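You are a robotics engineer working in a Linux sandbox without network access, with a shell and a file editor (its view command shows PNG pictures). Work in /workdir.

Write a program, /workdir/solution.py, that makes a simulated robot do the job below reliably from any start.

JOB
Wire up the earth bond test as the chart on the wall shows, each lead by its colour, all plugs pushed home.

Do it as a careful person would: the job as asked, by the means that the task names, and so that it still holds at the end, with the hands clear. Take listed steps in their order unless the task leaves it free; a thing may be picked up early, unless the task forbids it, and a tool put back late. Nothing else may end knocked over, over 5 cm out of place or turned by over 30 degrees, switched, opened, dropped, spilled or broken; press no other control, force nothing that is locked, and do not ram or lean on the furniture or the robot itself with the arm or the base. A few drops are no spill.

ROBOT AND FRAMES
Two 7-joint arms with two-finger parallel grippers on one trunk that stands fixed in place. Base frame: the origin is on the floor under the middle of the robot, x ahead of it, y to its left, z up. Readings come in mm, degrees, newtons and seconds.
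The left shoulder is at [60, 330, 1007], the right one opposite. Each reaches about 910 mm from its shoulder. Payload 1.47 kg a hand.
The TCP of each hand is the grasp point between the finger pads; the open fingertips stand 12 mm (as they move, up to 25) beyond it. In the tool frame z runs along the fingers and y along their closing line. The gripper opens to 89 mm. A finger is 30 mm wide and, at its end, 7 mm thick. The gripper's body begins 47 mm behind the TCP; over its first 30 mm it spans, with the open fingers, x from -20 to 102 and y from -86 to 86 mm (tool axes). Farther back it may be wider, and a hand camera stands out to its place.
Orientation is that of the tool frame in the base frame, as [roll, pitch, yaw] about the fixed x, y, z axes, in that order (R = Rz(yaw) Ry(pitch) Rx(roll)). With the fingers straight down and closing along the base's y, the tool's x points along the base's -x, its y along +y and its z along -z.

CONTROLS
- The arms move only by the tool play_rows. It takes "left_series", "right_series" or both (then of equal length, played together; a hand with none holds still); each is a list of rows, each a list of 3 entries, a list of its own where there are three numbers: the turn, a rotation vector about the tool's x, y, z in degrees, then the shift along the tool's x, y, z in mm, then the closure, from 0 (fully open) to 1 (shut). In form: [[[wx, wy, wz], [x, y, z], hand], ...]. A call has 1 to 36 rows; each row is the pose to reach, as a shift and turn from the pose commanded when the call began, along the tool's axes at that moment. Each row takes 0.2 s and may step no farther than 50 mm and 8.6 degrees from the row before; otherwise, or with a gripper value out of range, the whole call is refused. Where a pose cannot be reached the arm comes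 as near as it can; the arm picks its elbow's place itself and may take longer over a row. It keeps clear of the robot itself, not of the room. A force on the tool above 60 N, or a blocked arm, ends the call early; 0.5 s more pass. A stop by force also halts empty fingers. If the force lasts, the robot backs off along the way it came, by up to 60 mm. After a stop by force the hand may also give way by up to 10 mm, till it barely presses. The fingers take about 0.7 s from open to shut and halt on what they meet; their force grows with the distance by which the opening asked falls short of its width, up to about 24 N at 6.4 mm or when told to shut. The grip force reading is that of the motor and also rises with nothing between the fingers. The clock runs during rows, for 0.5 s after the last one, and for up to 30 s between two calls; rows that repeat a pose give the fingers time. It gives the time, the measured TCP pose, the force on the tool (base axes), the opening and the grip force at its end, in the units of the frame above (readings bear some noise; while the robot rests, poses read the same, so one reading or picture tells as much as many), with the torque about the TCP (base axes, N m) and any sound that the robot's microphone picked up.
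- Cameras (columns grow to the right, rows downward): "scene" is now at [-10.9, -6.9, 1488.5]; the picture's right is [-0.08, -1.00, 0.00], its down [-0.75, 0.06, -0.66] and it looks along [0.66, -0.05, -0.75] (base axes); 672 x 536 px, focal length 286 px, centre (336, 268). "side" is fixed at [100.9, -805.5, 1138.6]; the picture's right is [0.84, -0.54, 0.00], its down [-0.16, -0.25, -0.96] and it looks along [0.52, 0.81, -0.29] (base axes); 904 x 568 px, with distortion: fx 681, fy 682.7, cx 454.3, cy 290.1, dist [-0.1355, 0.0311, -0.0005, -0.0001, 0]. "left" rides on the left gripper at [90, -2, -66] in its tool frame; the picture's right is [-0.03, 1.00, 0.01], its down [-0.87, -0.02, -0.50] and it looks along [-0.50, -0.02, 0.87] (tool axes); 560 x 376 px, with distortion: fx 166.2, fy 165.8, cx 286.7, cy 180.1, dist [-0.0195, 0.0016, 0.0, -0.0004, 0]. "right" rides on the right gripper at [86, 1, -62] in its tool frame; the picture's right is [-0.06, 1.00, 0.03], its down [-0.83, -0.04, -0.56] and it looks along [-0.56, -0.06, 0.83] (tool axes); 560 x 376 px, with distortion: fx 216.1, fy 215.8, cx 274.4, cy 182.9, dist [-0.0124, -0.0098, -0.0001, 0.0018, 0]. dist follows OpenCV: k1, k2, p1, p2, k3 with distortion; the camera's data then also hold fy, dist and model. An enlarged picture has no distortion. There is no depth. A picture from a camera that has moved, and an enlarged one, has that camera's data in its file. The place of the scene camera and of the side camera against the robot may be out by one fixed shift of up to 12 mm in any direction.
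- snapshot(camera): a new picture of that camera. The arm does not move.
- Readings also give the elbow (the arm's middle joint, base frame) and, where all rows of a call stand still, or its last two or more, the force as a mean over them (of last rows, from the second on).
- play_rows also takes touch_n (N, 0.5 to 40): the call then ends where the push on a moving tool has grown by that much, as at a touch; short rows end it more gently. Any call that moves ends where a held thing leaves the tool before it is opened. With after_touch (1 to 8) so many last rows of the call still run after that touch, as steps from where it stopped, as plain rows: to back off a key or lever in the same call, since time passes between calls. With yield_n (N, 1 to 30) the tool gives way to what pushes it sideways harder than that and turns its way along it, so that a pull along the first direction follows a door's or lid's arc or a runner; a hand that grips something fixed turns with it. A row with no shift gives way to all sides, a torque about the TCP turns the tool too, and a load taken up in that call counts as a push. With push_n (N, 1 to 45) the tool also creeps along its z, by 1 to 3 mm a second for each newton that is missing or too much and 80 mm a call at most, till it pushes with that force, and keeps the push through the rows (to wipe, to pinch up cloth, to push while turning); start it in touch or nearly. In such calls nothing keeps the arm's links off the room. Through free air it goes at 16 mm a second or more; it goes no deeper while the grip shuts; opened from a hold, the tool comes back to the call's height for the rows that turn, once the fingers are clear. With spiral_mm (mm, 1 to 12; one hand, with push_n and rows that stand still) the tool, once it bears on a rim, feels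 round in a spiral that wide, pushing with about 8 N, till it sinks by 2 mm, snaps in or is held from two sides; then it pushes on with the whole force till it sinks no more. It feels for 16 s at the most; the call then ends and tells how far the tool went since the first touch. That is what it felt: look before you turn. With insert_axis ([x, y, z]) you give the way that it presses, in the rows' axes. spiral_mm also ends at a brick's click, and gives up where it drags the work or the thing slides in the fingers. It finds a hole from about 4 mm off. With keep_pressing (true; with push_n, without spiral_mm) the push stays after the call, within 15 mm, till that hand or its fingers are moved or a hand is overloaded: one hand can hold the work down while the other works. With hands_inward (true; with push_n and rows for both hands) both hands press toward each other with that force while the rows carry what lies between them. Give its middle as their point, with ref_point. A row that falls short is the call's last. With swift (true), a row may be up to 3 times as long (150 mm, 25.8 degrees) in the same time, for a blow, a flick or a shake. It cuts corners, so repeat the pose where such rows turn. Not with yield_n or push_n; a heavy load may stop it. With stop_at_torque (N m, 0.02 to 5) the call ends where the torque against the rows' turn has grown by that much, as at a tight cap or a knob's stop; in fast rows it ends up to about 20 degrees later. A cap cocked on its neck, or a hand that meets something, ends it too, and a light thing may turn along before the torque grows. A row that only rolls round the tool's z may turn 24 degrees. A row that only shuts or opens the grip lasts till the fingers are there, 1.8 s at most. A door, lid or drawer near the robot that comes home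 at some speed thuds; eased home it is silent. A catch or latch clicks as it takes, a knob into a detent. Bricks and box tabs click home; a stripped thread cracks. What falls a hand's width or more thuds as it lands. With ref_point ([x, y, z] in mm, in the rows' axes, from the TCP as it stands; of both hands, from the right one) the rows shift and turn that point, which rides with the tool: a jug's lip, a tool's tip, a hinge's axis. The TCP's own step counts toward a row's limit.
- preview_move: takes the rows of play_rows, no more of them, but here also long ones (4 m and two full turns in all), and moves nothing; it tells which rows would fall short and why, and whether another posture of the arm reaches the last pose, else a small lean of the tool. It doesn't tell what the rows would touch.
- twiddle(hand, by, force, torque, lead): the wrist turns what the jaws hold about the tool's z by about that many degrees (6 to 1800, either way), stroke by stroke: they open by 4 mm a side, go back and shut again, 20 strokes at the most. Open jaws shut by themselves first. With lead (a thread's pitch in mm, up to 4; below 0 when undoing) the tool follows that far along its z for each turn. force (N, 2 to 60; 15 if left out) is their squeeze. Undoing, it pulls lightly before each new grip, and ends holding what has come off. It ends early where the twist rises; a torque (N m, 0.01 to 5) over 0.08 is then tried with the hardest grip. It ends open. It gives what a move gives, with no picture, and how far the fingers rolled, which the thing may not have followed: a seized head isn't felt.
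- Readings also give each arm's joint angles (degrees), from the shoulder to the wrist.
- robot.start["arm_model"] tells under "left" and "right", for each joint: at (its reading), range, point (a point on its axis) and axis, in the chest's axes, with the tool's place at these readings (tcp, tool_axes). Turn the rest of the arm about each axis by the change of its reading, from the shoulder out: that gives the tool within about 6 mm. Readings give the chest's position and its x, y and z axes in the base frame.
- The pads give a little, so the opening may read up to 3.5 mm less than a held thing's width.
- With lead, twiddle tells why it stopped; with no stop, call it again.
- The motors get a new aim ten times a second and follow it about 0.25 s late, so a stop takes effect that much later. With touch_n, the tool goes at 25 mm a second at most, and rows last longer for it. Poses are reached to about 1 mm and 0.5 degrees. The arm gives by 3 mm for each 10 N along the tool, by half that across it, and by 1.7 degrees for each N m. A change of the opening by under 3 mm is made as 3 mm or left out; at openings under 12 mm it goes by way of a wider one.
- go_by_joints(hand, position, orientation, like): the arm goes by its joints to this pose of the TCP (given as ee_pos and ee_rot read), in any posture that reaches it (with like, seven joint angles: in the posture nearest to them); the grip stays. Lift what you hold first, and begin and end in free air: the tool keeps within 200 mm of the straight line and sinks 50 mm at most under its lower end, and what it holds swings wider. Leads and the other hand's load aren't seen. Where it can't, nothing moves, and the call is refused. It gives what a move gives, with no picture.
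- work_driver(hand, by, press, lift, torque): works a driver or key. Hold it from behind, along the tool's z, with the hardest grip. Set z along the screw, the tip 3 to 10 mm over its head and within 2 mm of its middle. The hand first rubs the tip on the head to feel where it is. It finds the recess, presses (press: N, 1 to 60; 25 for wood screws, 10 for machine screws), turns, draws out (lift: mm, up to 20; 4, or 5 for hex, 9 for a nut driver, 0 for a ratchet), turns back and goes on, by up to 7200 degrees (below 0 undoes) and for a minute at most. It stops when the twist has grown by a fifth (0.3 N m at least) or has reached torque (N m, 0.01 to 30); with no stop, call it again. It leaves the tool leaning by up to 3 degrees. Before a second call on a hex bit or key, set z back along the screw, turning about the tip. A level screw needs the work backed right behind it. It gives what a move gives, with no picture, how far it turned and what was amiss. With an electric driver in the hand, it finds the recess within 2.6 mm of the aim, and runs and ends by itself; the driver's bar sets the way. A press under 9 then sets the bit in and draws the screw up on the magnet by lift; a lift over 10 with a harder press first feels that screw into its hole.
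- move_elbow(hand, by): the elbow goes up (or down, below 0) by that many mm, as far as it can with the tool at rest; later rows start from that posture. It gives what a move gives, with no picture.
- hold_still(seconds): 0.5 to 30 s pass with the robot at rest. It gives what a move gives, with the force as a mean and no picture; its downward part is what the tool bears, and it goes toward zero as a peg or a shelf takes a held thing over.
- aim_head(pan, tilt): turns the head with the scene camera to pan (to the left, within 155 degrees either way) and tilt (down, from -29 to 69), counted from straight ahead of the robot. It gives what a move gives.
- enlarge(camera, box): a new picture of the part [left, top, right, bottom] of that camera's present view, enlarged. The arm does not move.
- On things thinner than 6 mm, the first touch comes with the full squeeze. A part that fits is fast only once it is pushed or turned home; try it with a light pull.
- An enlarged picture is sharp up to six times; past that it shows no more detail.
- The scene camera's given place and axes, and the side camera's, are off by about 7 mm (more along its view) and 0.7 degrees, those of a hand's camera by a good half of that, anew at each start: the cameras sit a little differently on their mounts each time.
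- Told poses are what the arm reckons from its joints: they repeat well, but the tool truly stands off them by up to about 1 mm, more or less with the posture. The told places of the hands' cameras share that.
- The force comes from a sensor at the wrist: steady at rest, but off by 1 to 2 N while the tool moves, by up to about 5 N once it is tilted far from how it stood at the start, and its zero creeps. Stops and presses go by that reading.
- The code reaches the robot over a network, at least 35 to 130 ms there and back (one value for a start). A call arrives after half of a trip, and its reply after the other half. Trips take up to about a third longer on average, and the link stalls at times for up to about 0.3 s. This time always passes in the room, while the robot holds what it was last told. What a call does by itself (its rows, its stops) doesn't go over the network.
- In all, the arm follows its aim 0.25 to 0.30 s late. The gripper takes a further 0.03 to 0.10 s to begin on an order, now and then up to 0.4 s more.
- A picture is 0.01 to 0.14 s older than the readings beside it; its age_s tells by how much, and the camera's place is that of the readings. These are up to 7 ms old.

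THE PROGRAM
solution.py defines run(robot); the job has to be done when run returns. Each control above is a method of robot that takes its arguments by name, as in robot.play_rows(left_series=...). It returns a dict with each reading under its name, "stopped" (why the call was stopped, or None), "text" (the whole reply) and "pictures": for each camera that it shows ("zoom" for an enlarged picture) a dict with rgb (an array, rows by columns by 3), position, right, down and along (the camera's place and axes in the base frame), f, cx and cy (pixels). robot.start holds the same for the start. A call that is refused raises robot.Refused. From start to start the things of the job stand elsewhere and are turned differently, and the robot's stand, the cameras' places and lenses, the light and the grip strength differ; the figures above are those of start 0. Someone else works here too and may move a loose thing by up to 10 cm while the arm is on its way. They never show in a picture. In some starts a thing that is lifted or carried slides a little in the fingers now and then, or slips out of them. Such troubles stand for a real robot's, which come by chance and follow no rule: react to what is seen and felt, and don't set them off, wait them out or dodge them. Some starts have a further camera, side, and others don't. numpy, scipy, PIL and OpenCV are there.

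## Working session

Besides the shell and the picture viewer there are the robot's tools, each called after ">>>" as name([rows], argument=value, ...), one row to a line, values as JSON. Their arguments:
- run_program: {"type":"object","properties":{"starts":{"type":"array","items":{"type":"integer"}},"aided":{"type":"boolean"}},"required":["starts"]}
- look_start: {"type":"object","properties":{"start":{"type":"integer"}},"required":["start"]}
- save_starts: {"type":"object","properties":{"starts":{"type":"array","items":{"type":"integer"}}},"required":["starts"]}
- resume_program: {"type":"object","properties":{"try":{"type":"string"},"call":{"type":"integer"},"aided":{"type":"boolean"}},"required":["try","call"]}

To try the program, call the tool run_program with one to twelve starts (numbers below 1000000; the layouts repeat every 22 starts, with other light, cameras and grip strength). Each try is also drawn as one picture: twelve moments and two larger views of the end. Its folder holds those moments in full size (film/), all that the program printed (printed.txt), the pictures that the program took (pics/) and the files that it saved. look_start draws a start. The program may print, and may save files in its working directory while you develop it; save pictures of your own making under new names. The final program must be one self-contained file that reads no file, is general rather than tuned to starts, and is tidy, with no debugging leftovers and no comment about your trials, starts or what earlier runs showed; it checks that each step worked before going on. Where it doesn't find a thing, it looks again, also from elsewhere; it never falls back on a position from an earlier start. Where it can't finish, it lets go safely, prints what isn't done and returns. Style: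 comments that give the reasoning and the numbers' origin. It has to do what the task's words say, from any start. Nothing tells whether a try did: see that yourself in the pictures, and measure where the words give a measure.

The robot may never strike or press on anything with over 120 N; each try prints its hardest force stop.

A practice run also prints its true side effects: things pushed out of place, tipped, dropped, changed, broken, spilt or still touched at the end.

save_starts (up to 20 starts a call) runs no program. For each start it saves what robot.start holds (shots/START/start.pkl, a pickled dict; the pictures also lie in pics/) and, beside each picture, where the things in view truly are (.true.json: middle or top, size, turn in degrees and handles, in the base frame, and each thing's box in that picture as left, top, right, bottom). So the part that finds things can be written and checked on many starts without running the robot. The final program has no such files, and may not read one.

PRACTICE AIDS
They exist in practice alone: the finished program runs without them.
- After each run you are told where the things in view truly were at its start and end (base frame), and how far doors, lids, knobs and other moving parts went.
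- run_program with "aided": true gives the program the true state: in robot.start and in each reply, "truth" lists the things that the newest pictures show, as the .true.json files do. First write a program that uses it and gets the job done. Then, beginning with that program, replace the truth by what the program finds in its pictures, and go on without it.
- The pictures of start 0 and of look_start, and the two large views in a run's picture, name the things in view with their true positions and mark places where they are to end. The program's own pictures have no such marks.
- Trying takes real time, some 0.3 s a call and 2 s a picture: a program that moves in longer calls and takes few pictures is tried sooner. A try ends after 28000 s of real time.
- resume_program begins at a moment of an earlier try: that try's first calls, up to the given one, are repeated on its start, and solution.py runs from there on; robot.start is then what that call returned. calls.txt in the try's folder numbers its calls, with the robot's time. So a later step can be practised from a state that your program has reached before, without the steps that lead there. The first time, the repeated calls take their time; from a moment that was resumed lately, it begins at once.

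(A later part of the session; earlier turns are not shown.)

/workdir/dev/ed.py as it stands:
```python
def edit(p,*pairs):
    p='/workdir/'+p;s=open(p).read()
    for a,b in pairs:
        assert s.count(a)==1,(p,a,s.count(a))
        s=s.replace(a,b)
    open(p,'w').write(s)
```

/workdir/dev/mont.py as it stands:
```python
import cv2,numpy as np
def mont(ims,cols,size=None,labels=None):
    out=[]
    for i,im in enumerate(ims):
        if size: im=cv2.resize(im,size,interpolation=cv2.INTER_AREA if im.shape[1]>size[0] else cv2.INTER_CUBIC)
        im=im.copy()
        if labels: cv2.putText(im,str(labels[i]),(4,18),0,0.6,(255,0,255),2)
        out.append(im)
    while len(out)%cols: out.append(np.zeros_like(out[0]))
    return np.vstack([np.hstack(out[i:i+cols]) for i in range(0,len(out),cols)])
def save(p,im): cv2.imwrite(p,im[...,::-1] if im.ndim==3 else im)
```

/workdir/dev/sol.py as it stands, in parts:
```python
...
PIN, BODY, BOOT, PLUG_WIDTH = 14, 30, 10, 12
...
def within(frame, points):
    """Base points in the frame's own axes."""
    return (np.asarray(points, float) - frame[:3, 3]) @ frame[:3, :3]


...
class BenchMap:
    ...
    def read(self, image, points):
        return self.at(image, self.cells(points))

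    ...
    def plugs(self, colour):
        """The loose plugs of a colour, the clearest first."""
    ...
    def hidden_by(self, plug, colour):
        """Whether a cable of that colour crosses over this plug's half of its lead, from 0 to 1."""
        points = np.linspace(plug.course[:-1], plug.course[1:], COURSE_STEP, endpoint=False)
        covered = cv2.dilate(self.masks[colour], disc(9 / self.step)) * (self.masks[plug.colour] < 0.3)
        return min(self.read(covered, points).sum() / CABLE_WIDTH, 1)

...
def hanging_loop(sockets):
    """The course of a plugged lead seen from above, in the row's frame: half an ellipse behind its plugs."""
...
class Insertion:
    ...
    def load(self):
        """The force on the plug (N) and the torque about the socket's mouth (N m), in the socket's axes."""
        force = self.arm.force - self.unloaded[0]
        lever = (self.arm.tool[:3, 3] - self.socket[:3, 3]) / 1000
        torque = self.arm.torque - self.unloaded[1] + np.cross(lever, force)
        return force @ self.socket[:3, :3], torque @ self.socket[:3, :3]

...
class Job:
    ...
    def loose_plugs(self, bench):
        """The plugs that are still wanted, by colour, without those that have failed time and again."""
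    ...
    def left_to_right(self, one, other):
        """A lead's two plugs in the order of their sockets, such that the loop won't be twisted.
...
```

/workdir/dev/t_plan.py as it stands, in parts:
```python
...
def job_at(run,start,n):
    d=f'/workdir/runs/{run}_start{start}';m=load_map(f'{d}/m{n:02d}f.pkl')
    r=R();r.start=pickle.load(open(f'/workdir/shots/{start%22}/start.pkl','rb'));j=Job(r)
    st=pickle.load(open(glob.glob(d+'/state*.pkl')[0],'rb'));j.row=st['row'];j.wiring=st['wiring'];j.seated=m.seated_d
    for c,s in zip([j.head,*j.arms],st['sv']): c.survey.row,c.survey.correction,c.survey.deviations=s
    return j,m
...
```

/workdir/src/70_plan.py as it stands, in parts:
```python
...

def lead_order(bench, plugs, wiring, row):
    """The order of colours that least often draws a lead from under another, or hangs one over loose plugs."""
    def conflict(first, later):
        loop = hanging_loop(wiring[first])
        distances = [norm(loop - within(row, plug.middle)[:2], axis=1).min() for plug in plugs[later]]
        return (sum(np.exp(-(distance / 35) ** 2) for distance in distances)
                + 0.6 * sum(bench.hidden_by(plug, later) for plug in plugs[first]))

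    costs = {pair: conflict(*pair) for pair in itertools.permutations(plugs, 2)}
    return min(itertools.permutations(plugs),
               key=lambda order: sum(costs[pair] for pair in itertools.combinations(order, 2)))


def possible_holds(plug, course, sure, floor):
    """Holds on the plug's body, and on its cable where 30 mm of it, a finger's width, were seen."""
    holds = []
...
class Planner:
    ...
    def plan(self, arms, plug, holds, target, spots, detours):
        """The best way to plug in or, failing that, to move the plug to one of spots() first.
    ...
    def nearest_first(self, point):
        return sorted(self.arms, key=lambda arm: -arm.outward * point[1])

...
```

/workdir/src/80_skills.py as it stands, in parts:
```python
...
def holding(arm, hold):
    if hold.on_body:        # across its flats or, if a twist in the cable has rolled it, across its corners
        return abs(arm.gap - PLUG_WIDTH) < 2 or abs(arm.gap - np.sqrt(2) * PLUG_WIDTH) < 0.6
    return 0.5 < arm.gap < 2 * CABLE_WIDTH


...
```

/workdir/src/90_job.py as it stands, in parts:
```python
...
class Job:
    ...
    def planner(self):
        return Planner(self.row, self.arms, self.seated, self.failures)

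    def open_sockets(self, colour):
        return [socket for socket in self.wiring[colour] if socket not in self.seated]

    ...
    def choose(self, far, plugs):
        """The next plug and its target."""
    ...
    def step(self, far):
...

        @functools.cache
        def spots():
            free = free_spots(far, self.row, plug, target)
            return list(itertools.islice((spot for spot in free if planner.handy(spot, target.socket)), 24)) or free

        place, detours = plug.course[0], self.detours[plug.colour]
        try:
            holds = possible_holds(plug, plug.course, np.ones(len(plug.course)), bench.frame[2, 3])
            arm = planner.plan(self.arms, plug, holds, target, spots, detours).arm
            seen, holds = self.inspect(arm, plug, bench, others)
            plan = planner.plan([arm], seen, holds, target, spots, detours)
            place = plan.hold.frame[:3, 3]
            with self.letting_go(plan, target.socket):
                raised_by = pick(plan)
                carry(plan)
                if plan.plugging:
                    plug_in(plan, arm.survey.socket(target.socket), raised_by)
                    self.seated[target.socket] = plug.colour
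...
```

View /workdir/view/a.png

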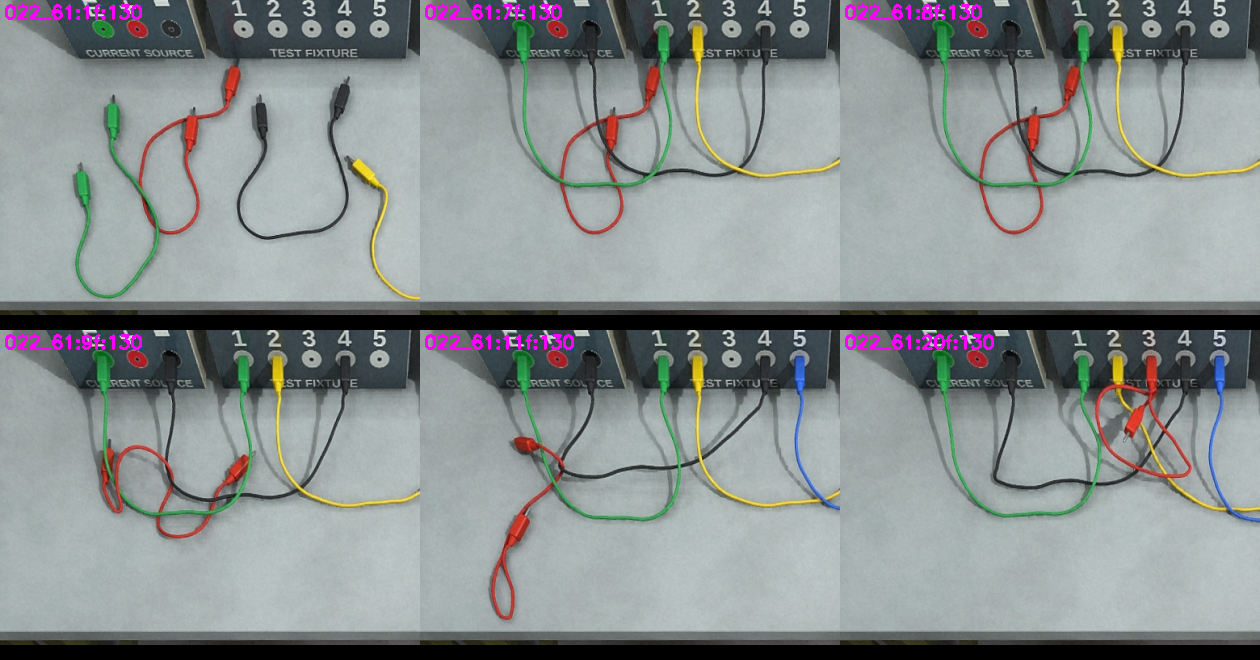

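```bash
cd /workdir/dev; cat > t_ord.py <<'EOF'
from t_plan import *
import multiprocessing as mp,os
cv2.setNumThreads(1)
D={}
for d in sorted(glob.glob('/workdir/runs/0[12]?_start*')):
    if d[14:17] in('011','012','017','018','019','021','022'): D[int(d.split('start')[1])%22]=(d[14:17],int(d.split('start')[1]))
def one(k):
    j,m=job_at(*D[k],1);P=j.loose_plugs(m);P={c:j.left_to_right(*p) if len(p)==2 else p for c,p in P.items()}
    H={(a,b):sum(m.hidden_by(p,b) for p in P[a]) for a,b in itertools.permutations(P,2)}
    return k,j.row,j.wiring,P,H,m.rgb[::-1,::-1][150:].astype(np.uint8)
pickle.dump(mp.Pool(2).map(one,sorted(D)),open('first.pkl','wb'))
EOF
python3 t_ord.py; cat > t_ord2.py <<'EOF'
from lib import *
from sol import *
L={'green':'G','red':'R','black':'K','yellow':'Y','blue':'B'};ims=[];labs=[]
for k,row,W,P,H,im in pickle.load(open('first.pkl','rb')):
    def parts(a,b):
        loop=hanging_loop(W[a]);pos=[within(row,p.middle)[:2] for p in P[b]]
        near=sum(np.exp(-(norm(loop-q,axis=1).min()/35)**2) for q in pos)
        hull=cv2.convexHull(loop.astype(np.float32))
        lace=sum(cv2.pointPolygonTest(hull,tuple(map(float,q)),False)>0 and not W[a][0]<s<W[a][1] for q,s in zip(pos,W[b]))
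        return np.array([near,H[a,b],lace])
    C={p:parts(*p) for p in itertools.permutations(P,2)}
    X=[c for c in P if len(P[c])==2 and within(row,P[c][0].middle)[1]<within(row,P[c][1].middle)[1]]
    o=[]
    for w,x in (((1,.6,0),1),((1,.6,.5),1),((1,.4,.5),2)):
        best=min(itertools.permutations(P),key=lambda od:sum(C[p]@w*(x if p[1] in X else 1) for p in itertools.combinations(od,2)))
        o.append(''.join(L[c] for c in best)+' '+'/'.join(f'{v:.1f}' for v in sum(C[p] for p in itertools.combinations(best,2))))
    print(k,''.join(L[c] for c in X).ljust(2),' | '.join(o))
    if o[0][:5]!=o[2][:5]: ims.append(cv2.resize(im,None,fx=.6,fy=.6,interpolation=cv2.INTER_AREA));labs.append(f'{k} {o[0][:5]} {o[2][:5]}')
save('/workdir/view/a.png',mont(ims,2,None,labs))
EOF
python3 t_ord2.py
```

```text
0    RKGYB 0.1/0.0/0.0 | RKGYB 0.1/0.0/0.0 | RKGYB 0.1/0.0/0.0
1    RGKYB 0.5/0.0/0.0 | RGKYB 0.5/0.0/0.0 | RGKYB 0.5/0.0/0.0
2    RKGYB 2.3/0.0/1.0 | KRGYB 1.1/2.0/0.0 | KRGYB 1.1/2.0/0.0
3    KRYGB 0.4/1.0/1.0 | KRYGB 0.4/1.0/1.0 | KRYGB 0.4/1.0/1.0
4    KYRGB 0.3/0.0/0.0 | KYRGB 0.3/0.0/0.0 | KYRGB 0.3/0.0/0.0
5    RKGYB 0.8/1.0/0.0 | RKGYB 0.8/1.0/0.0 | RKGYB 0.8/1.0/0.0
6    RKGYB 1.1/0.0/0.0 | RKGYB 1.1/0.0/0.0 | RKGYB 1.1/0.0/0.0
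7    RKYGB 0.3/1.0/0.0 | RKYGB 0.3/1.0/0.0 | RKYGB 0.3/1.0/0.0
8    KYRGB 1.8/1.0/1.0 | RKYGB 1.2/2.6/0.0 | RKYGB 1.2/2.6/0.0
9 K  KRGYB 0.5/0.2/0.0 | KRGYB 0.5/0.2/0.0 | KRGYB 0.5/0.2/0.0
10    YRKGB 0.3/0.0/1.0 | YRKGB 0.3/0.0/1.0 | YRKGB 0.3/0.0/1.0
11 K  RKYGB 0.3/0.0/1.0 | KYRGB 0.7/0.0/0.0 | KYRGB 0.7/0.0/0.0
12    YKRGB 1.1/0.0/0.0 | YKRGB 1.1/0.0/0.0 | YKRGB 1.1/0.0/0.0
13    KYBRG 1.6/0.0/0.0 | KYBRG 1.6/0.0/0.0 | KYBRG 1.6/0.0/0.0
14    RKYGB 1.5/0.0/0.0 | RKYGB 1.5/0.0/0.0 | RKYGB 1.5/0.0/0.0
15    RKYGB 0.1/0.0/0.0 | RKYGB 0.1/0.0/0.0 | RKYGB 0.1/0.0/0.0
16    RKGBY 1.6/0.0/0.0 | RKGBY 1.6/0.0/0.0 | RKGYB 0.7/2.0/0.0
17 R  KYGRB 1.9/0.0/2.0 | YRKGB 1.2/1.3/0.0 | RKYGB 0.7/2.3/0.0
18    KYGRB 1.6/0.0/2.0 | KYGRB 1.6/0.0/2.0 | KYGRB 1.6/0.0/2.0
19    RKYGB 0.5/0.1/1.0 | KYRGB 0.9/0.1/0.0 | KYRGB 0.9/0.1/0.0
20    GRKYB 0.9/0.0/0.0 | GRKYB 0.9/0.0/0.0 | GRKYB 0.9/0.0/0.0
21    KRYGB 0.8/1.1/0.0 | KRYGB 0.8/1.1/0.0 | KRYGB 0.8/1.1/0.0
```

View /workdir/view/a.png

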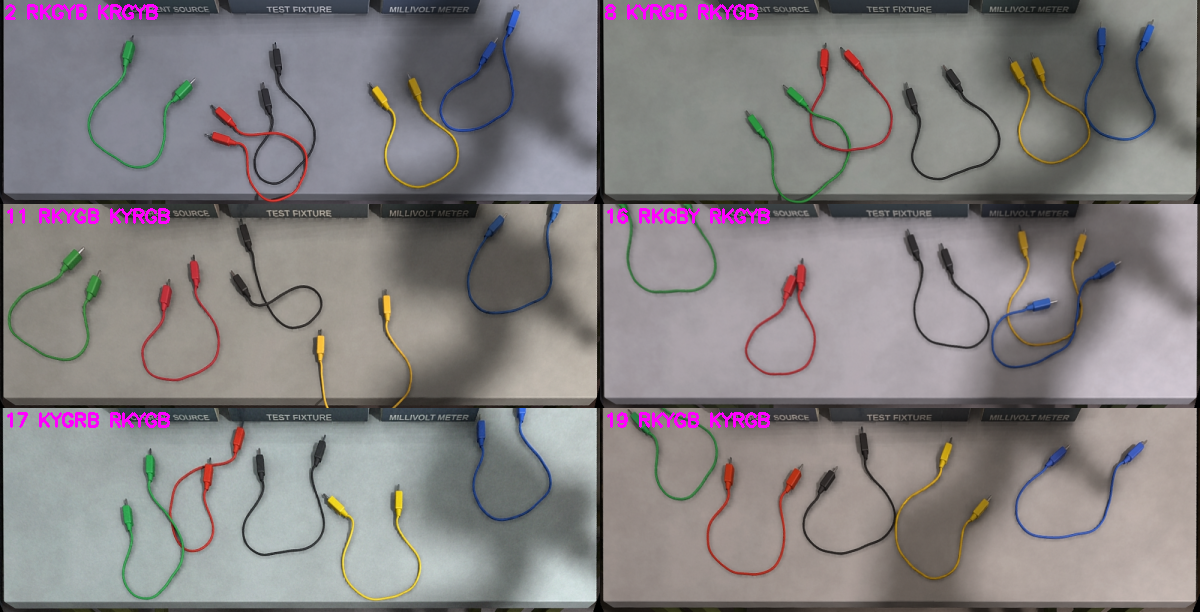

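```bash
cd /workdir/dev; sed -i 's/(((1,.6,0),1),((1,.6,.5),1),((1,.4,.5),2))/(((1,.4,.5),2),((1,.4,.8),1),((1,.4,.8),2))/' t_ord2.py; python3 t_ord2.py | awk -F'|' '{a=$1;gsub(/.* ([A-Z]{5}) .*/,"",a); split($2,b," ");split($3,c," "); if (index($1,b[1])==0 || b[1]!=c[1] || $1 ~ /^18/) print}'; sed -n '/def loose_plugs/,/def inspect/p' ../src/90_job.py
```

```text
10    YRKGB 0.3/0.0/1.0 | RKYGB 0.8/0.0/0.0 | RKYGB 0.8/0.0/0.0
18    KYGRB 1.6/0.0/2.0 | KYRGB 1.4/2.0/1.0 | KYRGB 1.4/2.0/1.0
    def loose_plugs(self, bench):
        """The plugs that are still wanted, by colour, without those that have failed time and again."""
        plugs = {}
        for colour in filter(self.open_sockets, COLOURS):
            found = [plug for plug in bench.plugs(colour) if self.failures_at(plug) < 4]
            found.sort(key=lambda plug: 0.1 * self.failures_at(plug) - plug.quality)
            plugs[colour] = found[:len(self.open_sockets(colour))]
        return plugs

    def find_plugs(self, far):
        """A map and the loose plugs in it. Where none shows from anywhere, the cables lead to them."""
        for bench in itertools.chain([far], self.sweep()):
            plugs = self.loose_plugs(bench)
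            if any(plugs.values()):
                return bench, plugs
        self.failures.clear()
        return far, {colour: [far.far_end(colour, seat) for seat in self.seats(colour)] for colour in plugs}

    def left_to_right(self, one, other):
        """A lead's two plugs in the order of their sockets, such that the loop won't be twisted.

        The ends may lie crossed, so the way that the cable curls counts for more than where they are.
        Plugged leads come to hide that, so the answer stands while one of the two stays in place.
        """
        aside = (within(one.frame, other.middle)[1] - within(other.frame, one.middle)[1]) / 2
        ends = [other, one] if other.curl - one.curl + 90 * np.tanh(aside / 30) > 0 else [one, other]
        if any(norm(plug.middle - place) < 6 for plug, place in zip(ends[::-1], self.ends.get(one.colour, ()))):
            ends.reverse()
        self.ends[one.colour] = [plug.middle for plug in ends]
        return ends

    def choose(self, far, plugs):
        """The next plug and its target."""
        options = []
        for rank, colour in enumerate(lead_order(far, plugs, self.wiring, self.row)):
            sockets = self.open_sockets(colour)
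            for plug in plugs[colour]:
                other = next((other for other in plugs[colour] if other is not plug), None)
                cost = 0.4 * self.failures_at(plug) ** 2
                if len(sockets) == 1:
                    # A lead that is begun is finished first: till then it lies across the others.
                    tether = apply(self.seats(colour)[0], PLUG_AXIS[-1])
                    options.append((cost - 2, plug, Target(sockets[0], tether, tethered=True)))
                elif other is None:
                    socket = min(sockets, key=lambda i: norm(self.head.survey.socket(i)[:3, 3] - plug.middle))
                    options.append((cost + rank + 0.5, plug, Target(socket)))
                else:
                    right = plug is self.left_to_right(*plugs[colour])[1]
                    socket = sockets[right]
                    # That end goes first which needn't pass over the other one.
                    room = (within(self.row, other.middle)[1] - SOCKET_OFFSETS[socket]) * (1 if right else -1)
                    cost += rank + np.clip((150 - room) / 300, 0, 0.9)
                    options.append((cost, plug, Target(socket, apply(other.frame, PLUG_AXIS[-1]))))
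        if not options:
            raise Trouble("no loose plug was found")
        return min(options, key=lambda option: option[0])[1:]

    def inspect(self, arm, plug, far, others):
```

```bash
cd /workdir/dev; python3 - <<'EOF'
from ed import edit
s=open('../src/70_plan.py').read()
edit('src/70_plan.py',(s[s.index('def lead_order'):s.index('    costs = {pair')],'''def lead_order(bench, plugs, wiring, row):
    """The order of colours in which the leads get least in each other's way."""
    def conflict(first, later):
        loop, (left, right) = hanging_loop(wiring[first]), wiring[first]
        hull = cv2.convexHull(loop.astype(np.float32))
        places = [within(row, plug.middle)[:2] for plug in plugs[later]]
        overhung = sum(np.exp(-(norm(loop - place, axis=1).min() / 35) ** 2) for place in places)
        # A plug that is lifted out of a finished loop winds its cable round that one.
        wound = sum(cv2.pointPolygonTest(hull, place.tolist(), False) > 0 and not left < socket < right
                    for place, socket in zip(places, wiring[later]))
        drawn_from_under = sum(bench.hidden_by(plug, later) for plug in plugs[first])
        crossed = len(places) == 2 and places[0][1] < places[1][1]      # its ends need room to change sides
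        return (overhung + 0.8 * wound + 0.4 * drawn_from_under) * (1 + crossed)

'''))
edit('src/90_job.py',
('''            plugs[colour] = found[:len(self.open_sockets(colour))]
''','''            found = found[:len(self.open_sockets(colour))]
            plugs[colour] = self.left_to_right(*found) if len(found) == 2 else found
'''),
("right = plug is self.left_to_right(*plugs[colour])[1]","right = plug is plugs[colour][1]"),
('''            holds = possible_holds(plug, plug.course, np.ones(len(plug.course)), bench.frame[2, 3])
            arm = planner.plan(self.arms, plug, holds, target, spots, detours).arm
''','''            # A first plan only picks the arm; the close look may show a way where the head saw none.
            holds = possible_holds(plug, plug.course, np.ones(len(plug.course)), bench.frame[2, 3])
            arm = planner.nearest_first(plug.middle)[0]
            with contextlib.suppress(Trouble):
                arm = planner.plan(self.arms, plug, holds, target, spots, detours).arm
'''))
edit('src/80_skills.py',("abs(arm.gap - np.sqrt(2) * PLUG_WIDTH) < 0.6","abs(arm.gap - np.sqrt(2) * PLUG_WIDTH) < 0.8"))
EOF
./build.sh dev/tail_dbg.py; python3 - <<'EOF'
from t_plan import *
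for a in (('022',61,1),('017',18,1),('018',55,1),('022',61,9)):
    j,m=job_at(*a);P=j.loose_plugs(m);p,T=j.choose(m,P);print(a,lead_order(m,P,j.wiring,j.row),p.colour,within(j.row,p.middle).round(),T.socket)
EOF
```

```text
('022', 61, 1) ('red', 'black', 'yellow', 'green', 'blue') red [-92. 153. -37.] 5
('017', 18, 1) ('black', 'yellow', 'red', 'green', 'blue') black [-94.  39. -37.] 6
('018', 55, 1) ('black', 'yellow', 'red', 'green', 'blue') black [-115.   98.  -37.] 6
('022', 61, 9) ('red', 'blue') red [-102.   92.  -37.] 5
```

>>> run_program(starts=[61,62,77,68,74,76,82,85,83,84], aided=true)

```text
start 61: the program ran to its end; ended at 748 s after 422 calls; force stops 0; side effects: none; picture: runs/023_start61/film.png
truly, at the start (base frame, mm): green lead middle [390.0, 363.0, 735.0]; green plug middle [447.0, 409.0, 738.0], turned -79.0 degrees; green plug middle [533.0, 379.0, 738.0], turned -86.0 degrees; red lead middle [476.0, 299.0, 734.0]; red plug middle [591.0, 236.0, 738.0], turned -101.0 degrees; red plug middle [527.0, 282.0, 738.0], turned -93.0 degrees; black lead middle [461.0, 147.0, 734.0]; black plug middle [550.0, 196.0, 738.0], turned -81.0 degrees; black plug middle [582.0, 99.0, 738.0], turned -103.0 degrees; yellow lead middle [404.0, -17.0, 735.0]; yellow plug middle [494.0, 66.0, 738.0], turned -38.0 degrees; yellow plug middle [511.0, -38.0, 738.0], turned -86.0 degrees; blue lead middle [561.0, -225.0, 734.0]; blue plug middle [638.0, -165.0, 738.0], turned -83.0 degrees; blue plug middle [685.0, -228.0, 738.0], turned -84.0 degrees
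truly, at the end (base frame, mm): green lead middle [501.0, 290.0, 751.0]; green plug middle [595.0, 381.0, 775.0], turned -85.0 degrees; green plug middle [610.0, 217.0, 775.0], turned -85.0 degrees; red lead middle [512.0, 238.0, 749.0]; red plug middle [599.0, 341.0, 774.0], turned -85.0 degrees; red plug middle [617.0, 137.0, 774.0], turned -85.0 degrees; black lead middle [523.0, 206.0, 758.0]; black plug middle [602.0, 301.0, 774.0], turned -85.0 degrees; black plug middle [620.0, 97.0, 775.0], turned 95.0 degrees; yellow lead middle [526.0, 69.0, 754.0]; yellow plug middle [613.0, 176.0, 774.0], turned -84.0 degrees; yellow plug middle [631.0, -27.0, 775.0], turned -85.0 degrees; blue lead middle [528.0, -17.0, 750.0]; blue plug middle [624.0, 57.0, 774.0], turned -85.0 degrees; blue plug middle [635.0, -67.0, 775.0], turned -85.0 degrees; round brush middle [460.0, -543.0, 782.0], turned -28.0 degrees
All five leads are plugged in as the chart shows.
seated 10 maps 14

start 62: the program ran to its end; ended at 753 s after 447 calls; force stops 0; side effects: none; picture: runs/023_start62/film.png
truly, at the start (base frame, mm): green lead middle [426.0, 326.0, 740.0]; green plug middle [503.0, 389.0, 743.0], turned -39.0 degrees; green plug middle [529.0, 341.0, 743.0], turned -70.0 degrees; red lead middle [484.0, 264.0, 739.0]; red plug middle [568.0, 198.0, 743.0], turned -138.0 degrees; red plug middle [541.0, 183.0, 743.0], turned -124.0 degrees; black lead middle [431.0, 59.0, 739.0]; black plug middle [510.0, 151.0, 743.0], turned -43.0 degrees; black plug middle [520.0, 91.0, 743.0], turned -46.0 degrees; yellow lead middle [419.0, -142.0, 739.0]; yellow plug middle [478.0, -39.0, 743.0], turned -34.0 degrees; yellow plug middle [518.0,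 -110.0, 743.0], turned -44.0 degrees; blue lead middle [475.0, -245.0, 739.0]; blue plug middle [612.0, -267.0, 743.0], turned -121.0 degrees; blue plug middle [497.0, -346.0, 743.0], turned -137.0 degrees
truly, at the end (base frame, mm): green lead middle [501.0, 218.0, 755.0]; green plug middle [599.0, 295.0, 780.0], turned -90.0 degrees; green plug middle [600.0, 130.0, 780.0], turned -90.0 degrees; red lead middle [505.0, 140.0, 755.0]; red plug middle [599.0, 255.0, 780.0], turned -90.0 degrees; red plug middle [600.0, 50.0, 779.0], turned -90.0 degrees; black lead middle [502.0, 115.0, 753.0]; black plug middle [599.0, 215.0, 779.0], turned -90.0 degrees; black plug middle [600.0, 10.0, 779.0], turned -90.0 degrees; yellow lead middle [504.0, -10.0, 754.0]; yellow plug middle [600.0, 90.0, 780.0], turned -90.0 degrees; yellow plug middle [600.0, -115.0, 779.0], turned -90.0 degrees; blue lead middle [502.0, -92.0, 755.0]; blue plug middle [600.0, -30.0, 780.0], turned -90.0 degrees; blue plug middle [600.0, -155.0, 779.0], turned -90.0 degrees; round brush middle [453.0, -609.0, 793.0], turned -53.0 degrees
All five leads are plugged in as the chart shows.
seated 10 maps 13

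start 77: the program ran to its end; ended at 809 s after 446 calls; force stops 0; side effects: none; picture: runs/023_start77/film.png
truly, at the start (base frame, mm): green lead middle [532.0, 479.0, 741.0]; green plug middle [633.0, 431.0, 744.0], turned -138.0 degrees; green plug middle [587.0, 398.0, 744.0], turned -114.0 degrees; red lead middle [480.0, 260.0, 741.0]; red plug middle [560.0, 279.0, 744.0], turned -110.0 degrees; red plug middle [600.0, 229.0, 744.0], turned -87.0 degrees; black lead middle [547.0, 88.0, 741.0]; black plug middle [655.0, 143.0, 744.0], turned -75.0 degrees; black plug middle [575.0, 155.0, 744.0], turned -60.0 degrees; yellow lead middle [390.0, -50.0, 739.0]; yellow plug middle [463.0, 27.0, 744.0], turned -97.0 degrees; yellow plug middle [523.0, -86.0, 744.0], turned -90.0 degrees; blue lead middle [557.0, -298.0, 741.0]; blue plug middle [639.0, -277.0, 744.0], turned -142.0 degrees; blue plug middle [671.0, -382.0, 744.0], turned -110.0 degrees
truly, at the end (base frame, mm): green lead middle [578.0, 220.0, 757.0]; green plug middle [683.0, 295.0, 781.0], turned -93.0 degrees; green plug middle [673.0, 130.0, 781.0], turned -94.0 degrees; red lead middle [579.0, 160.0, 758.0]; red plug middle [681.0, 255.0, 781.0], turned -93.0 degrees; red plug middle [668.0, 50.0, 781.0], turned -94.0 degrees; black lead middle [575.0, 100.0, 756.0]; black plug middle [678.0, 215.0, 781.0], turned -93.0 degrees; black plug middle [666.0, 10.0, 781.0], turned -94.0 degrees; yellow lead middle [566.0, -14.0, 756.0]; yellow plug middle [671.0, 90.0, 781.0], turned -93.0 degrees; yellow plug middle [658.0, -115.0, 781.0], turned -94.0 degrees; blue lead middle [554.0, -96.0, 757.0]; blue plug middle [663.0, -30.0, 781.0], turned -94.0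 degrees; blue plug middle [655.0, -155.0, 781.0], turned -94.0 degrees; round brush middle [441.0, -542.0, 789.0], turned -112.0 degrees
All five leads are plugged in as the chart shows.
seated 10 maps 14

start 68: the program ran to its end; ended at 757 s after 466 calls; force stops 0; side effects: none; picture: runs/023_start68/film.png
truly, at the start (base frame, mm): green lead middle [423.0, 368.0, 745.0]; green plug middle [549.0, 371.0, 748.0], turned -102.0 degrees; green plug middle [491.0, 275.0, 748.0], turned -130.0 degrees; red lead middle [378.0, 125.0, 746.0]; red plug middle [413.0, 212.0, 748.0], turned -17.0 degrees; red plug middle [450.0, 210.0, 748.0], turned -37.0 degrees; black lead middle [417.0, 101.0, 745.0]; black plug middle [485.0, 138.0, 748.0], turned -75.0 degrees; black plug middle [542.0, 126.0, 748.0], turned -74.0 degrees; yellow lead middle [414.0, -123.0, 745.0]; yellow plug middle [500.0, -49.0, 748.0], turned -52.0 degrees; yellow plug middle [515.0, -106.0, 748.0], turned -63.0 degrees; blue lead middle [507.0, -219.0, 745.0]; blue plug middle [591.0, -221.0, 748.0], turned -112.0 degrees; blue plug middle [624.0, -254.0, 748.0], turned -99.0 degrees
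truly, at the end (base frame, mm): green lead middle [508.0, 242.0, 761.0]; green plug middle [604.0, 335.0, 785.0], turned -87.0 degrees; green plug middle [613.0, 170.0, 785.0], turned -87.0 degrees; red lead middle [515.0, 189.0, 762.0]; red plug middle [606.0, 295.0, 785.0], turned -87.0 degrees; red plug middle [617.0, 91.0, 785.0], turned -87.0 degrees; black lead middle [517.0, 150.0, 759.0]; black plug middle [608.0, 255.0, 785.0], turned -86.0 degrees; black plug middle [620.0, 51.0, 785.0], turned -87.0 degrees; yellow lead middle [524.0, 25.0, 760.0]; yellow plug middle [615.0, 130.0, 785.0], turned -87.0 degrees; yellow plug middle [627.0, -74.0, 785.0], turned -87.0 degrees; blue lead middle [523.0, -57.0, 762.0]; blue plug middle [622.0, 11.0, 785.0], turned -87.0 degrees; blue plug middle [629.0, -114.0, 785.0], turned -87.0 degrees; round brush middle [409.0, -528.0, 792.0], turned -147.0 degrees
All five leads are plugged in as the chart shows.
seated 10 maps 14

start 74: the program ran to its end; ended at 864 s after 501 calls; force stops 0; side effects: none; picture: runs/023_start74/film.png
truly, at the start (base frame, mm): green lead middle [389.0, 226.0, 738.0]; green plug middle [446.0, 320.0, 740.0], turned -52.0 degrees; green plug middle [490.0, 259.0, 740.0], turned -34.0 degrees; red lead middle [461.0, 160.0, 738.0]; red plug middle [557.0, 204.0, 740.0], turned -96.0 degrees; red plug middle [558.0, 162.0, 740.0], turned -44.0 degrees; black lead middle [423.0, -17.0, 737.0]; black plug middle [497.0, 61.0, 740.0], turned -73.0 degrees; black plug middle [529.0, -8.0, 740.0], turned -49.0 degrees; yellow lead middle [457.0, -177.0, 737.0]; yellow plug middle [544.0, -113.0, 740.0], turned -55.0 degrees; yellow plug middle [553.0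, -148.0, 740.0], turned -66.0 degrees; blue lead middle [501.0, -288.0, 737.0]; blue plug middle [605.0, -253.0, 740.0], turned -89.0 degrees; blue plug middle [610.0, -330.0, 740.0], turned -113.0 degrees
truly, at the end (base frame, mm): green lead middle [582.0, 228.0, 766.0]; green plug middle [624.0, 164.0, 777.0], turned 92.0 degrees; green plug middle [620.0, 329.0, 777.0], turned -88.0 degrees; red lead middle [539.0, 210.0, 757.0]; red plug middle [621.0, 289.0, 777.0], turned -88.0 degrees; red plug middle [626.0, 84.0, 777.0], turned -89.0 degrees; black lead middle [534.0, 151.0, 753.0]; black plug middle [622.0, 249.0, 777.0], turned -88.0 degrees; black plug middle [627.0, 44.0, 777.0], turned -89.0 degrees; yellow lead middle [532.0, 21.0, 752.0]; yellow plug middle [625.0, 124.0, 777.0], turned -88.0 degrees; yellow plug middle [631.0, -81.0, 777.0], turned -89.0 degrees; blue lead middle [526.0, -65.0, 754.0]; blue plug middle [628.0, 4.0, 777.0], turned -88.0 degrees; blue plug middle [632.0, -121.0, 778.0], turned -88.0 degrees; round brush middle [428.0, -522.0, 785.0], turned -49.0 degrees
All five leads are plugged in as the chart shows.
seated 10 maps 17

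start 76: the program ran to its end; ended at 663 s after 357 calls; force stops 0; side effects: none; picture: runs/023_start76/film.png
truly, at the start (base frame, mm): green lead middle [493.0, 509.0, 744.0]; green plug middle [564.0, 580.0, 747.0], turned -66.0 degrees; green plug middle [605.0, 540.0, 747.0], turned -45.0 degrees; red lead middle [536.0, 391.0, 745.0]; red plug middle [640.0, 446.0, 747.0], turned -98.0 degrees; red plug middle [646.0, 327.0, 747.0], turned -104.0 degrees; black lead middle [560.0, 45.0, 744.0]; black plug middle [642.0, 77.0, 747.0], turned -88.0 degrees; black plug middle [676.0, 57.0, 747.0], turned -76.0 degrees; yellow lead middle [446.0, 103.0, 743.0]; yellow plug middle [560.0, 164.0, 747.0], turned -59.0 degrees; yellow plug middle [534.0, 74.0, 747.0], turned -86.0 degrees; blue lead middle [647.0, -221.0, 744.0]; blue plug middle [734.0, -162.0, 747.0], turned -79.0 degrees; blue plug middle [764.0, -223.0, 747.0], turned -71.0 degrees; cleaner bottle middle [606.0, -425.0, 798.0], turned -37.0 degrees
truly, at the end (base frame, mm): green lead middle [586.0, 330.0, 760.0]; green plug middle [677.0, 419.0, 784.0], turned -83.0 degrees; green plug middle [697.0, 255.0, 784.0], turned -83.0 degrees; red lead middle [598.0, 260.0, 761.0]; red plug middle [682.0, 379.0, 784.0], turned -83.0 degrees; red plug middle [706.0, 175.0, 784.0], turned -84.0 degrees; black lead middle [599.0, 240.0, 761.0]; black plug middle [687.0, 339.0, 784.0], turned -83.0 degrees; black plug middle [710.0, 136.0, 785.0], turned -83.0 degrees; yellow lead middle [618.0, 101.0, 759.0]; yellow plug middle [701.0, 215.0, 784.0], turned -83.0 degrees; yellow plug middle [725.0, 12.0, 784.0], turned -84.0 degrees; blue lead middle [619.0, 24.0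, 761.0]; blue plug middle [715.0, 96.0, 784.0], turned -83.0 degrees; blue plug middle [729.0, -28.0, 784.0], turned -83.0 degrees; round brush middle [585.0, -557.0, 795.0], turned -65.0 degrees
All five leads are plugged in as the chart shows.
seated 10 maps 12

start 82: the program ran to its end; ended at 847 s after 486 calls; force stops 0; side effects: none; picture: runs/023_start82/film.png
truly, at the start (base frame, mm): green lead middle [586.0, 444.0, 733.0]; green plug middle [693.0, 521.0, 737.0], turned -73.0 degrees; green plug middle [684.0, 413.0, 737.0], turned -59.0 degrees; red lead middle [445.0, 263.0, 733.0]; red plug middle [533.0, 243.0, 737.0], turned -116.0 degrees; red plug middle [550.0, 225.0, 737.0], turned -97.0 degrees; black lead middle [470.0, -16.0, 733.0]; black plug middle [586.0, 40.0, 737.0], turned -71.0 degrees; black plug middle [557.0, -20.0, 737.0], turned -75.0 degrees; yellow lead middle [473.0, -178.0, 733.0]; yellow plug middle [582.0, -144.0, 737.0], turned -77.0 degrees; yellow plug middle [576.0, -243.0, 737.0], turned -110.0 degrees; blue lead middle [430.0, -164.0, 735.0]; blue plug middle [461.0, -175.0, 737.0], turned 176.0 degrees; blue plug middle [517.0, -291.0, 737.0], turned -163.0 degrees
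truly, at the end (base frame, mm): green lead middle [533.0, 233.0, 749.0]; green plug middle [638.0, 301.0, 774.0], turned -93.0 degrees; green plug middle [629.0, 137.0, 774.0], turned -93.0 degrees; red lead middle [534.0, 158.0, 748.0]; red plug middle [636.0, 261.0, 774.0], turned -93.0 degrees; red plug middle [625.0, 57.0, 774.0], turned -94.0 degrees; black lead middle [532.0, 124.0, 749.0]; black plug middle [634.0, 222.0, 774.0], turned -93.0 degrees; black plug middle [623.0, 17.0, 774.0], turned -94.0 degrees; yellow lead middle [524.0, 0.0, 749.0]; yellow plug middle [627.0, 97.0, 774.0], turned -93.0 degrees; yellow plug middle [616.0, -108.0, 774.0], turned -93.0 degrees; blue lead middle [514.0, -92.0, 749.0]; blue plug middle [620.0, -23.0, 774.0], turned -93.0 degrees; blue plug middle [614.0, -148.0, 774.0], turned -93.0 degrees; round brush middle [354.0, -631.0, 783.0], turned -59.0 degrees
All five leads are plugged in as the chart shows.
seated 10 maps 16

start 85: the program ran to its end; ended at 664 s after 392 calls; force stops 0; side effects: none; picture: runs/023_start85/film.png
truly, at the start (base frame, mm): green lead middle [570.0, 295.0, 747.0]; green plug middle [630.0, 365.0, 751.0], turned -51.0 degrees; green plug middle [678.0, 342.0, 751.0], turned -56.0 degrees; red lead middle [420.0, 196.0, 747.0]; red plug middle [530.0, 219.0, 751.0], turned -100.0 degrees; red plug middle [513.0, 111.0, 751.0], turned -122.0 degrees; black lead middle [443.0, 20.0, 747.0]; black plug middle [515.0, 56.0, 751.0], turned -125.0 degrees; black plug middle [565.0, -8.0, 751.0], turned -87.0 degrees; yellow lead middle [408.0, -106.0, 747.0]; yellow plug middle [536.0, -145.0, 751.0], turned -114.0 degrees; yellow plug middle [444.0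, -200.0, 751.0], turned -134.0 degrees; blue lead middle [434.0, -337.0, 747.0]; blue plug middle [525.0, -330.0, 751.0], turned -137.0 degrees; blue plug middle [517.0, -458.0, 751.0], turned -141.0 degrees
truly, at the end (base frame, mm): green lead middle [497.0, 102.0, 763.0]; green plug middle [603.0, 175.0, 788.0], turned -94.0 degrees; green plug middle [591.0, 10.0, 788.0], turned -94.0 degrees; red lead middle [497.0, 36.0, 763.0]; red plug middle [600.0, 135.0, 788.0], turned -94.0 degrees; red plug middle [585.0, -69.0, 788.0], turned -94.0 degrees; black lead middle [494.0, -7.0, 763.0]; black plug middle [597.0, 95.0, 788.0], turned -94.0 degrees; black plug middle [583.0, -109.0, 788.0], turned -94.0 degrees; yellow lead middle [484.0, -123.0, 763.0]; yellow plug middle [588.0, -30.0, 788.0], turned -94.0 degrees; yellow plug middle [574.0, -234.0, 788.0], turned -94.0 degrees; blue lead middle [472.0, -214.0, 764.0]; blue plug middle [580.0, -149.0, 788.0], turned -94.0 degrees; blue plug middle [571.0, -274.0, 788.0], turned -94.0 degrees; cleaner bottle middle [450.0, -653.0, 800.0], turned -93.0 degrees
All five leads are plugged in as the chart shows.
seated 10 maps 13

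start 83: the program ran to its end; ended at 749 s after 430 calls; force stops 0; side effects: none; picture: runs/023_start83/film.png
truly, at the start (base frame, mm): green lead middle [390.0, 363.0, 735.0]; green plug middle [447.0, 409.0, 738.0], turned -79.0 degrees; green plug middle [534.0, 377.0, 738.0], turned -87.0 degrees; red lead middle [471.0, 301.0, 734.0]; red plug middle [591.0, 237.0, 738.0], turned -98.0 degrees; red plug middle [512.0, 294.0, 738.0], turned -85.0 degrees; black lead middle [459.0, 149.0, 734.0]; black plug middle [549.0, 198.0, 738.0], turned -79.0 degrees; black plug middle [579.0, 97.0, 738.0], turned -107.0 degrees; yellow lead middle [404.0, -19.0, 735.0]; yellow plug middle [495.0, 51.0, 738.0], turned -44.0 degrees; yellow plug middle [510.0, -37.0, 738.0], turned -87.0 degrees; blue lead middle [561.0, -225.0, 734.0]; blue plug middle [638.0, -165.0, 738.0], turned -83.0 degrees; blue plug middle [685.0, -228.0, 738.0], turned -84.0 degrees
truly, at the end (base frame, mm): green lead middle [501.0, 290.0, 750.0]; green plug middle [595.0, 381.0, 775.0], turned -85.0 degrees; green plug middle [610.0, 217.0, 774.0], turned -85.0 degrees; red lead middle [515.0, 246.0, 751.0]; red plug middle [599.0, 341.0, 774.0], turned -85.0 degrees; red plug middle [617.0, 137.0, 774.0], turned -85.0 degrees; black lead middle [515.0, 194.0, 748.0]; black plug middle [602.0, 301.0, 774.0], turned -85.0 degrees; black plug middle [620.0, 97.0, 775.0], turned -85.0 degrees; yellow lead middle [527.0, 69.0, 750.0]; yellow plug middle [613.0, 176.0, 774.0], turned -84.0 degrees; yellow plug middle [631.0, -27.0, 775.0], turned -85.0 degrees; blue lead middle [527.0, -15.0, 750.0]; blue plug middle [624.0, 57.0, 775.0], turned -85.0 degrees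; blue plug middle [635.0, -67.0, 775.0], turned -85.0 degrees; round brush middle [460.0, -543.0, 782.0], turned -28.0 degrees
All five leads are plugged in as the chart shows.
seated 10 maps 14

start 84: the program ran to its end; ended at 740 s after 426 calls; force stops 0; side effects: none; picture: runs/023_start84/film.png
truly, at the start (base frame, mm): green lead middle [425.0, 327.0, 740.0]; green plug middle [503.0, 390.0, 743.0], turned -40.0 degrees; green plug middle [529.0, 341.0, 743.0], turned -69.0 degrees; red lead middle [484.0, 264.0, 739.0]; red plug middle [567.0, 197.0, 743.0], turned -138.0 degrees; red plug middle [541.0, 183.0, 743.0], turned -124.0 degrees; black lead middle [431.0, 59.0, 739.0]; black plug middle [510.0, 151.0, 743.0], turned -44.0 degrees; black plug middle [520.0, 91.0, 743.0], turned -46.0 degrees; yellow lead middle [419.0, -142.0, 739.0]; yellow plug middle [478.0, -39.0, 743.0], turned -34.0 degrees; yellow plug middle [518.0, -110.0, 743.0], turned -44.0 degrees; blue lead middle [475.0, -245.0, 739.0]; blue plug middle [612.0, -267.0, 743.0], turned -120.0 degrees; blue plug middle [497.0, -346.0, 743.0], turned -137.0 degrees
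truly, at the end (base frame, mm): green lead middle [501.0, 217.0, 756.0]; green plug middle [599.0, 295.0, 780.0], turned -90.0 degrees; green plug middle [599.0, 130.0, 780.0], turned -90.0 degrees; red lead middle [504.0, 154.0, 758.0]; red plug middle [599.0, 255.0, 780.0], turned -90.0 degrees; red plug middle [600.0, 50.0, 779.0], turned -90.0 degrees; black lead middle [502.0, 113.0, 754.0]; black plug middle [599.0, 215.0, 779.0], turned -90.0 degrees; black plug middle [600.0, 10.0, 780.0], turned -90.0 degrees; yellow lead middle [503.0, -10.0, 754.0]; yellow plug middle [600.0, 90.0, 779.0], turned -89.0 degrees; yellow plug middle [600.0, -115.0, 779.0], turned -90.0 degrees; blue lead middle [502.0, -93.0, 755.0]; blue plug middle [600.0, -30.0, 780.0], turned -90.0 degrees; blue plug middle [600.0, -155.0, 780.0], turned -90.0 degrees; round brush middle [453.0, -609.0, 793.0], turned -53.0 degrees
All five leads are plugged in as the chart shows.
seated 10 maps 13
```

```bash
cd /workdir && python3 dev/brief.py 023 80 | head -150
```

```text
61: 1R 2R 3K 4Km130 5Km20(h1.6) 6K 7Y 8Y 9G 10G 11B 12Bm60 13B <DEPTHS 1.5 1.5 1.5 0.0 0.5 0.0 0.0 0.0 0.5 0.5> <END 0.2 0.7 0.7 0.5 0.1 0.0 0.0 0.0 0.5 0.4>
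62: 1K 2K 3Y 4Y 5R 6Rm60 7R 8G 9G 10Bm60 11B 12B(p1)21N <DEPTHS 0.5 0.5 0.5 0.0 0.0 0.0 0.0 0.0 1.0 0.5> <END -0.7 0.1 -0.8 -0.1 -0.8 -0.1 -0.0 -0.4 -0.2 -0.4>
68: 1K 2Km60 3K 4Y 5Y 6Rm4 7R 8R 9Gm60 10G(p0)28N 11G 12B(p1)20N 13B <DEPTHS 1.0 1.5 1.0 0.0 0.0 0.0 -0.5 0.0 0.5 0.5> <END 0.1 -0.4 -0.2 -1.0 -0.5 -0.4 -0.8 -0.6 -0.7 -0.9>
74: 1R 2R 3Km60 4Km60 5Km90 6K 7K 8Ym12 9Y 10Y 11Gm130 12G <seats? 1S:0.83> 13G^m20 14G 15B 16B <DEPTHS 0.5 0.5 0.5 -0.5 -0.5 -0.5 -0.5 -1.0 0.0 0.5> <END 0.2 -0.1 0.1 -0.2 0.1 -0.2 -0.1 0.5 -0.3 0.5>
76: <seats? 2O:0.61> 1Y 2Y 3R <seats? 2O:0.60> 4R 5Km100 <seats? 2O:0.60> 6G <seats? 2O:0.61> 7G <seats? 2O:0.62> 8K <seats? 2S:1.03> 9K 10B 11B <DEPTHS 1.0 1.0 1.0 -0.5 0.0 0.0 0.0 -0.5 -0.5 -0.5> <END -0.1 0.6 0.1 0.3 0.5 -0.3 -0.1 0.2 0.0 -0.5>
77: 1K 2Km60 3K 4Y 5Y 6R 7R 8Bm60 <seats? 2S:1.05> 9Gm60 10G 11G 12B 13B <DEPTHS 0.5 0.5 0.5 0.5 0.5 0.5 0.0 0.5 0.0 0.5> <END -0.7 -0.5 -0.2 -0.6 -0.7 -0.1 -0.0 -0.4 -0.7 -1.0>
82: 1Rm70 2K 3K 4R 5Rm4 6R 7Gm4 8G 9G 10Ym60 11Y 12Y 13Bm60 14B 15B(p5)10N <DEPTHS 0.5 1.0 1.0 0.0 0.0 0.0 0.0 0.0 0.5 1.0> <END -0.1 -0.2 0.1 0.2 0.2 0.3 -0.0 0.1 -0.5 0.3>
83: 1R 2Rm80 3R 4K 5K 6Y 7Y 8G 9G 10Bm60 11B(p1)11N 12Bm20 13B <DEPTHS 1.0 -0.5 1.5 0.5 0.5 0.5 0.5 0.5 0.0 -0.5> <END 0.6 1.0 1.0 0.8 0.5 0.2 0.3 0.1 0.6 0.5>
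84: 1K 2K 3Y 4Y 5R 6Rm80 7R 8G 9G 10Bm60 11B 12B <DEPTHS 1.5 1.0 1.5 0.0 0.5 0.0 0.0 0.5 0.5 0.5> <END 0.2 -0.2 0.1 0.6 0.0 0.5 0.7 0.2 0.4 0.0>
85: 1Km60 2K 3K 4Y 5Y 6Rm60 7R 8R 9B 10B 11G[-10/0] 12G <DEPTHS -0.5 -1.0 -0.5 0.5 0.5 0.5 0.5 0.5 -0.5 0.0> <END 0.3 0.1 0.2 -0.2 0.1 0.6 0.0 0.6 0.5 0.5>
```

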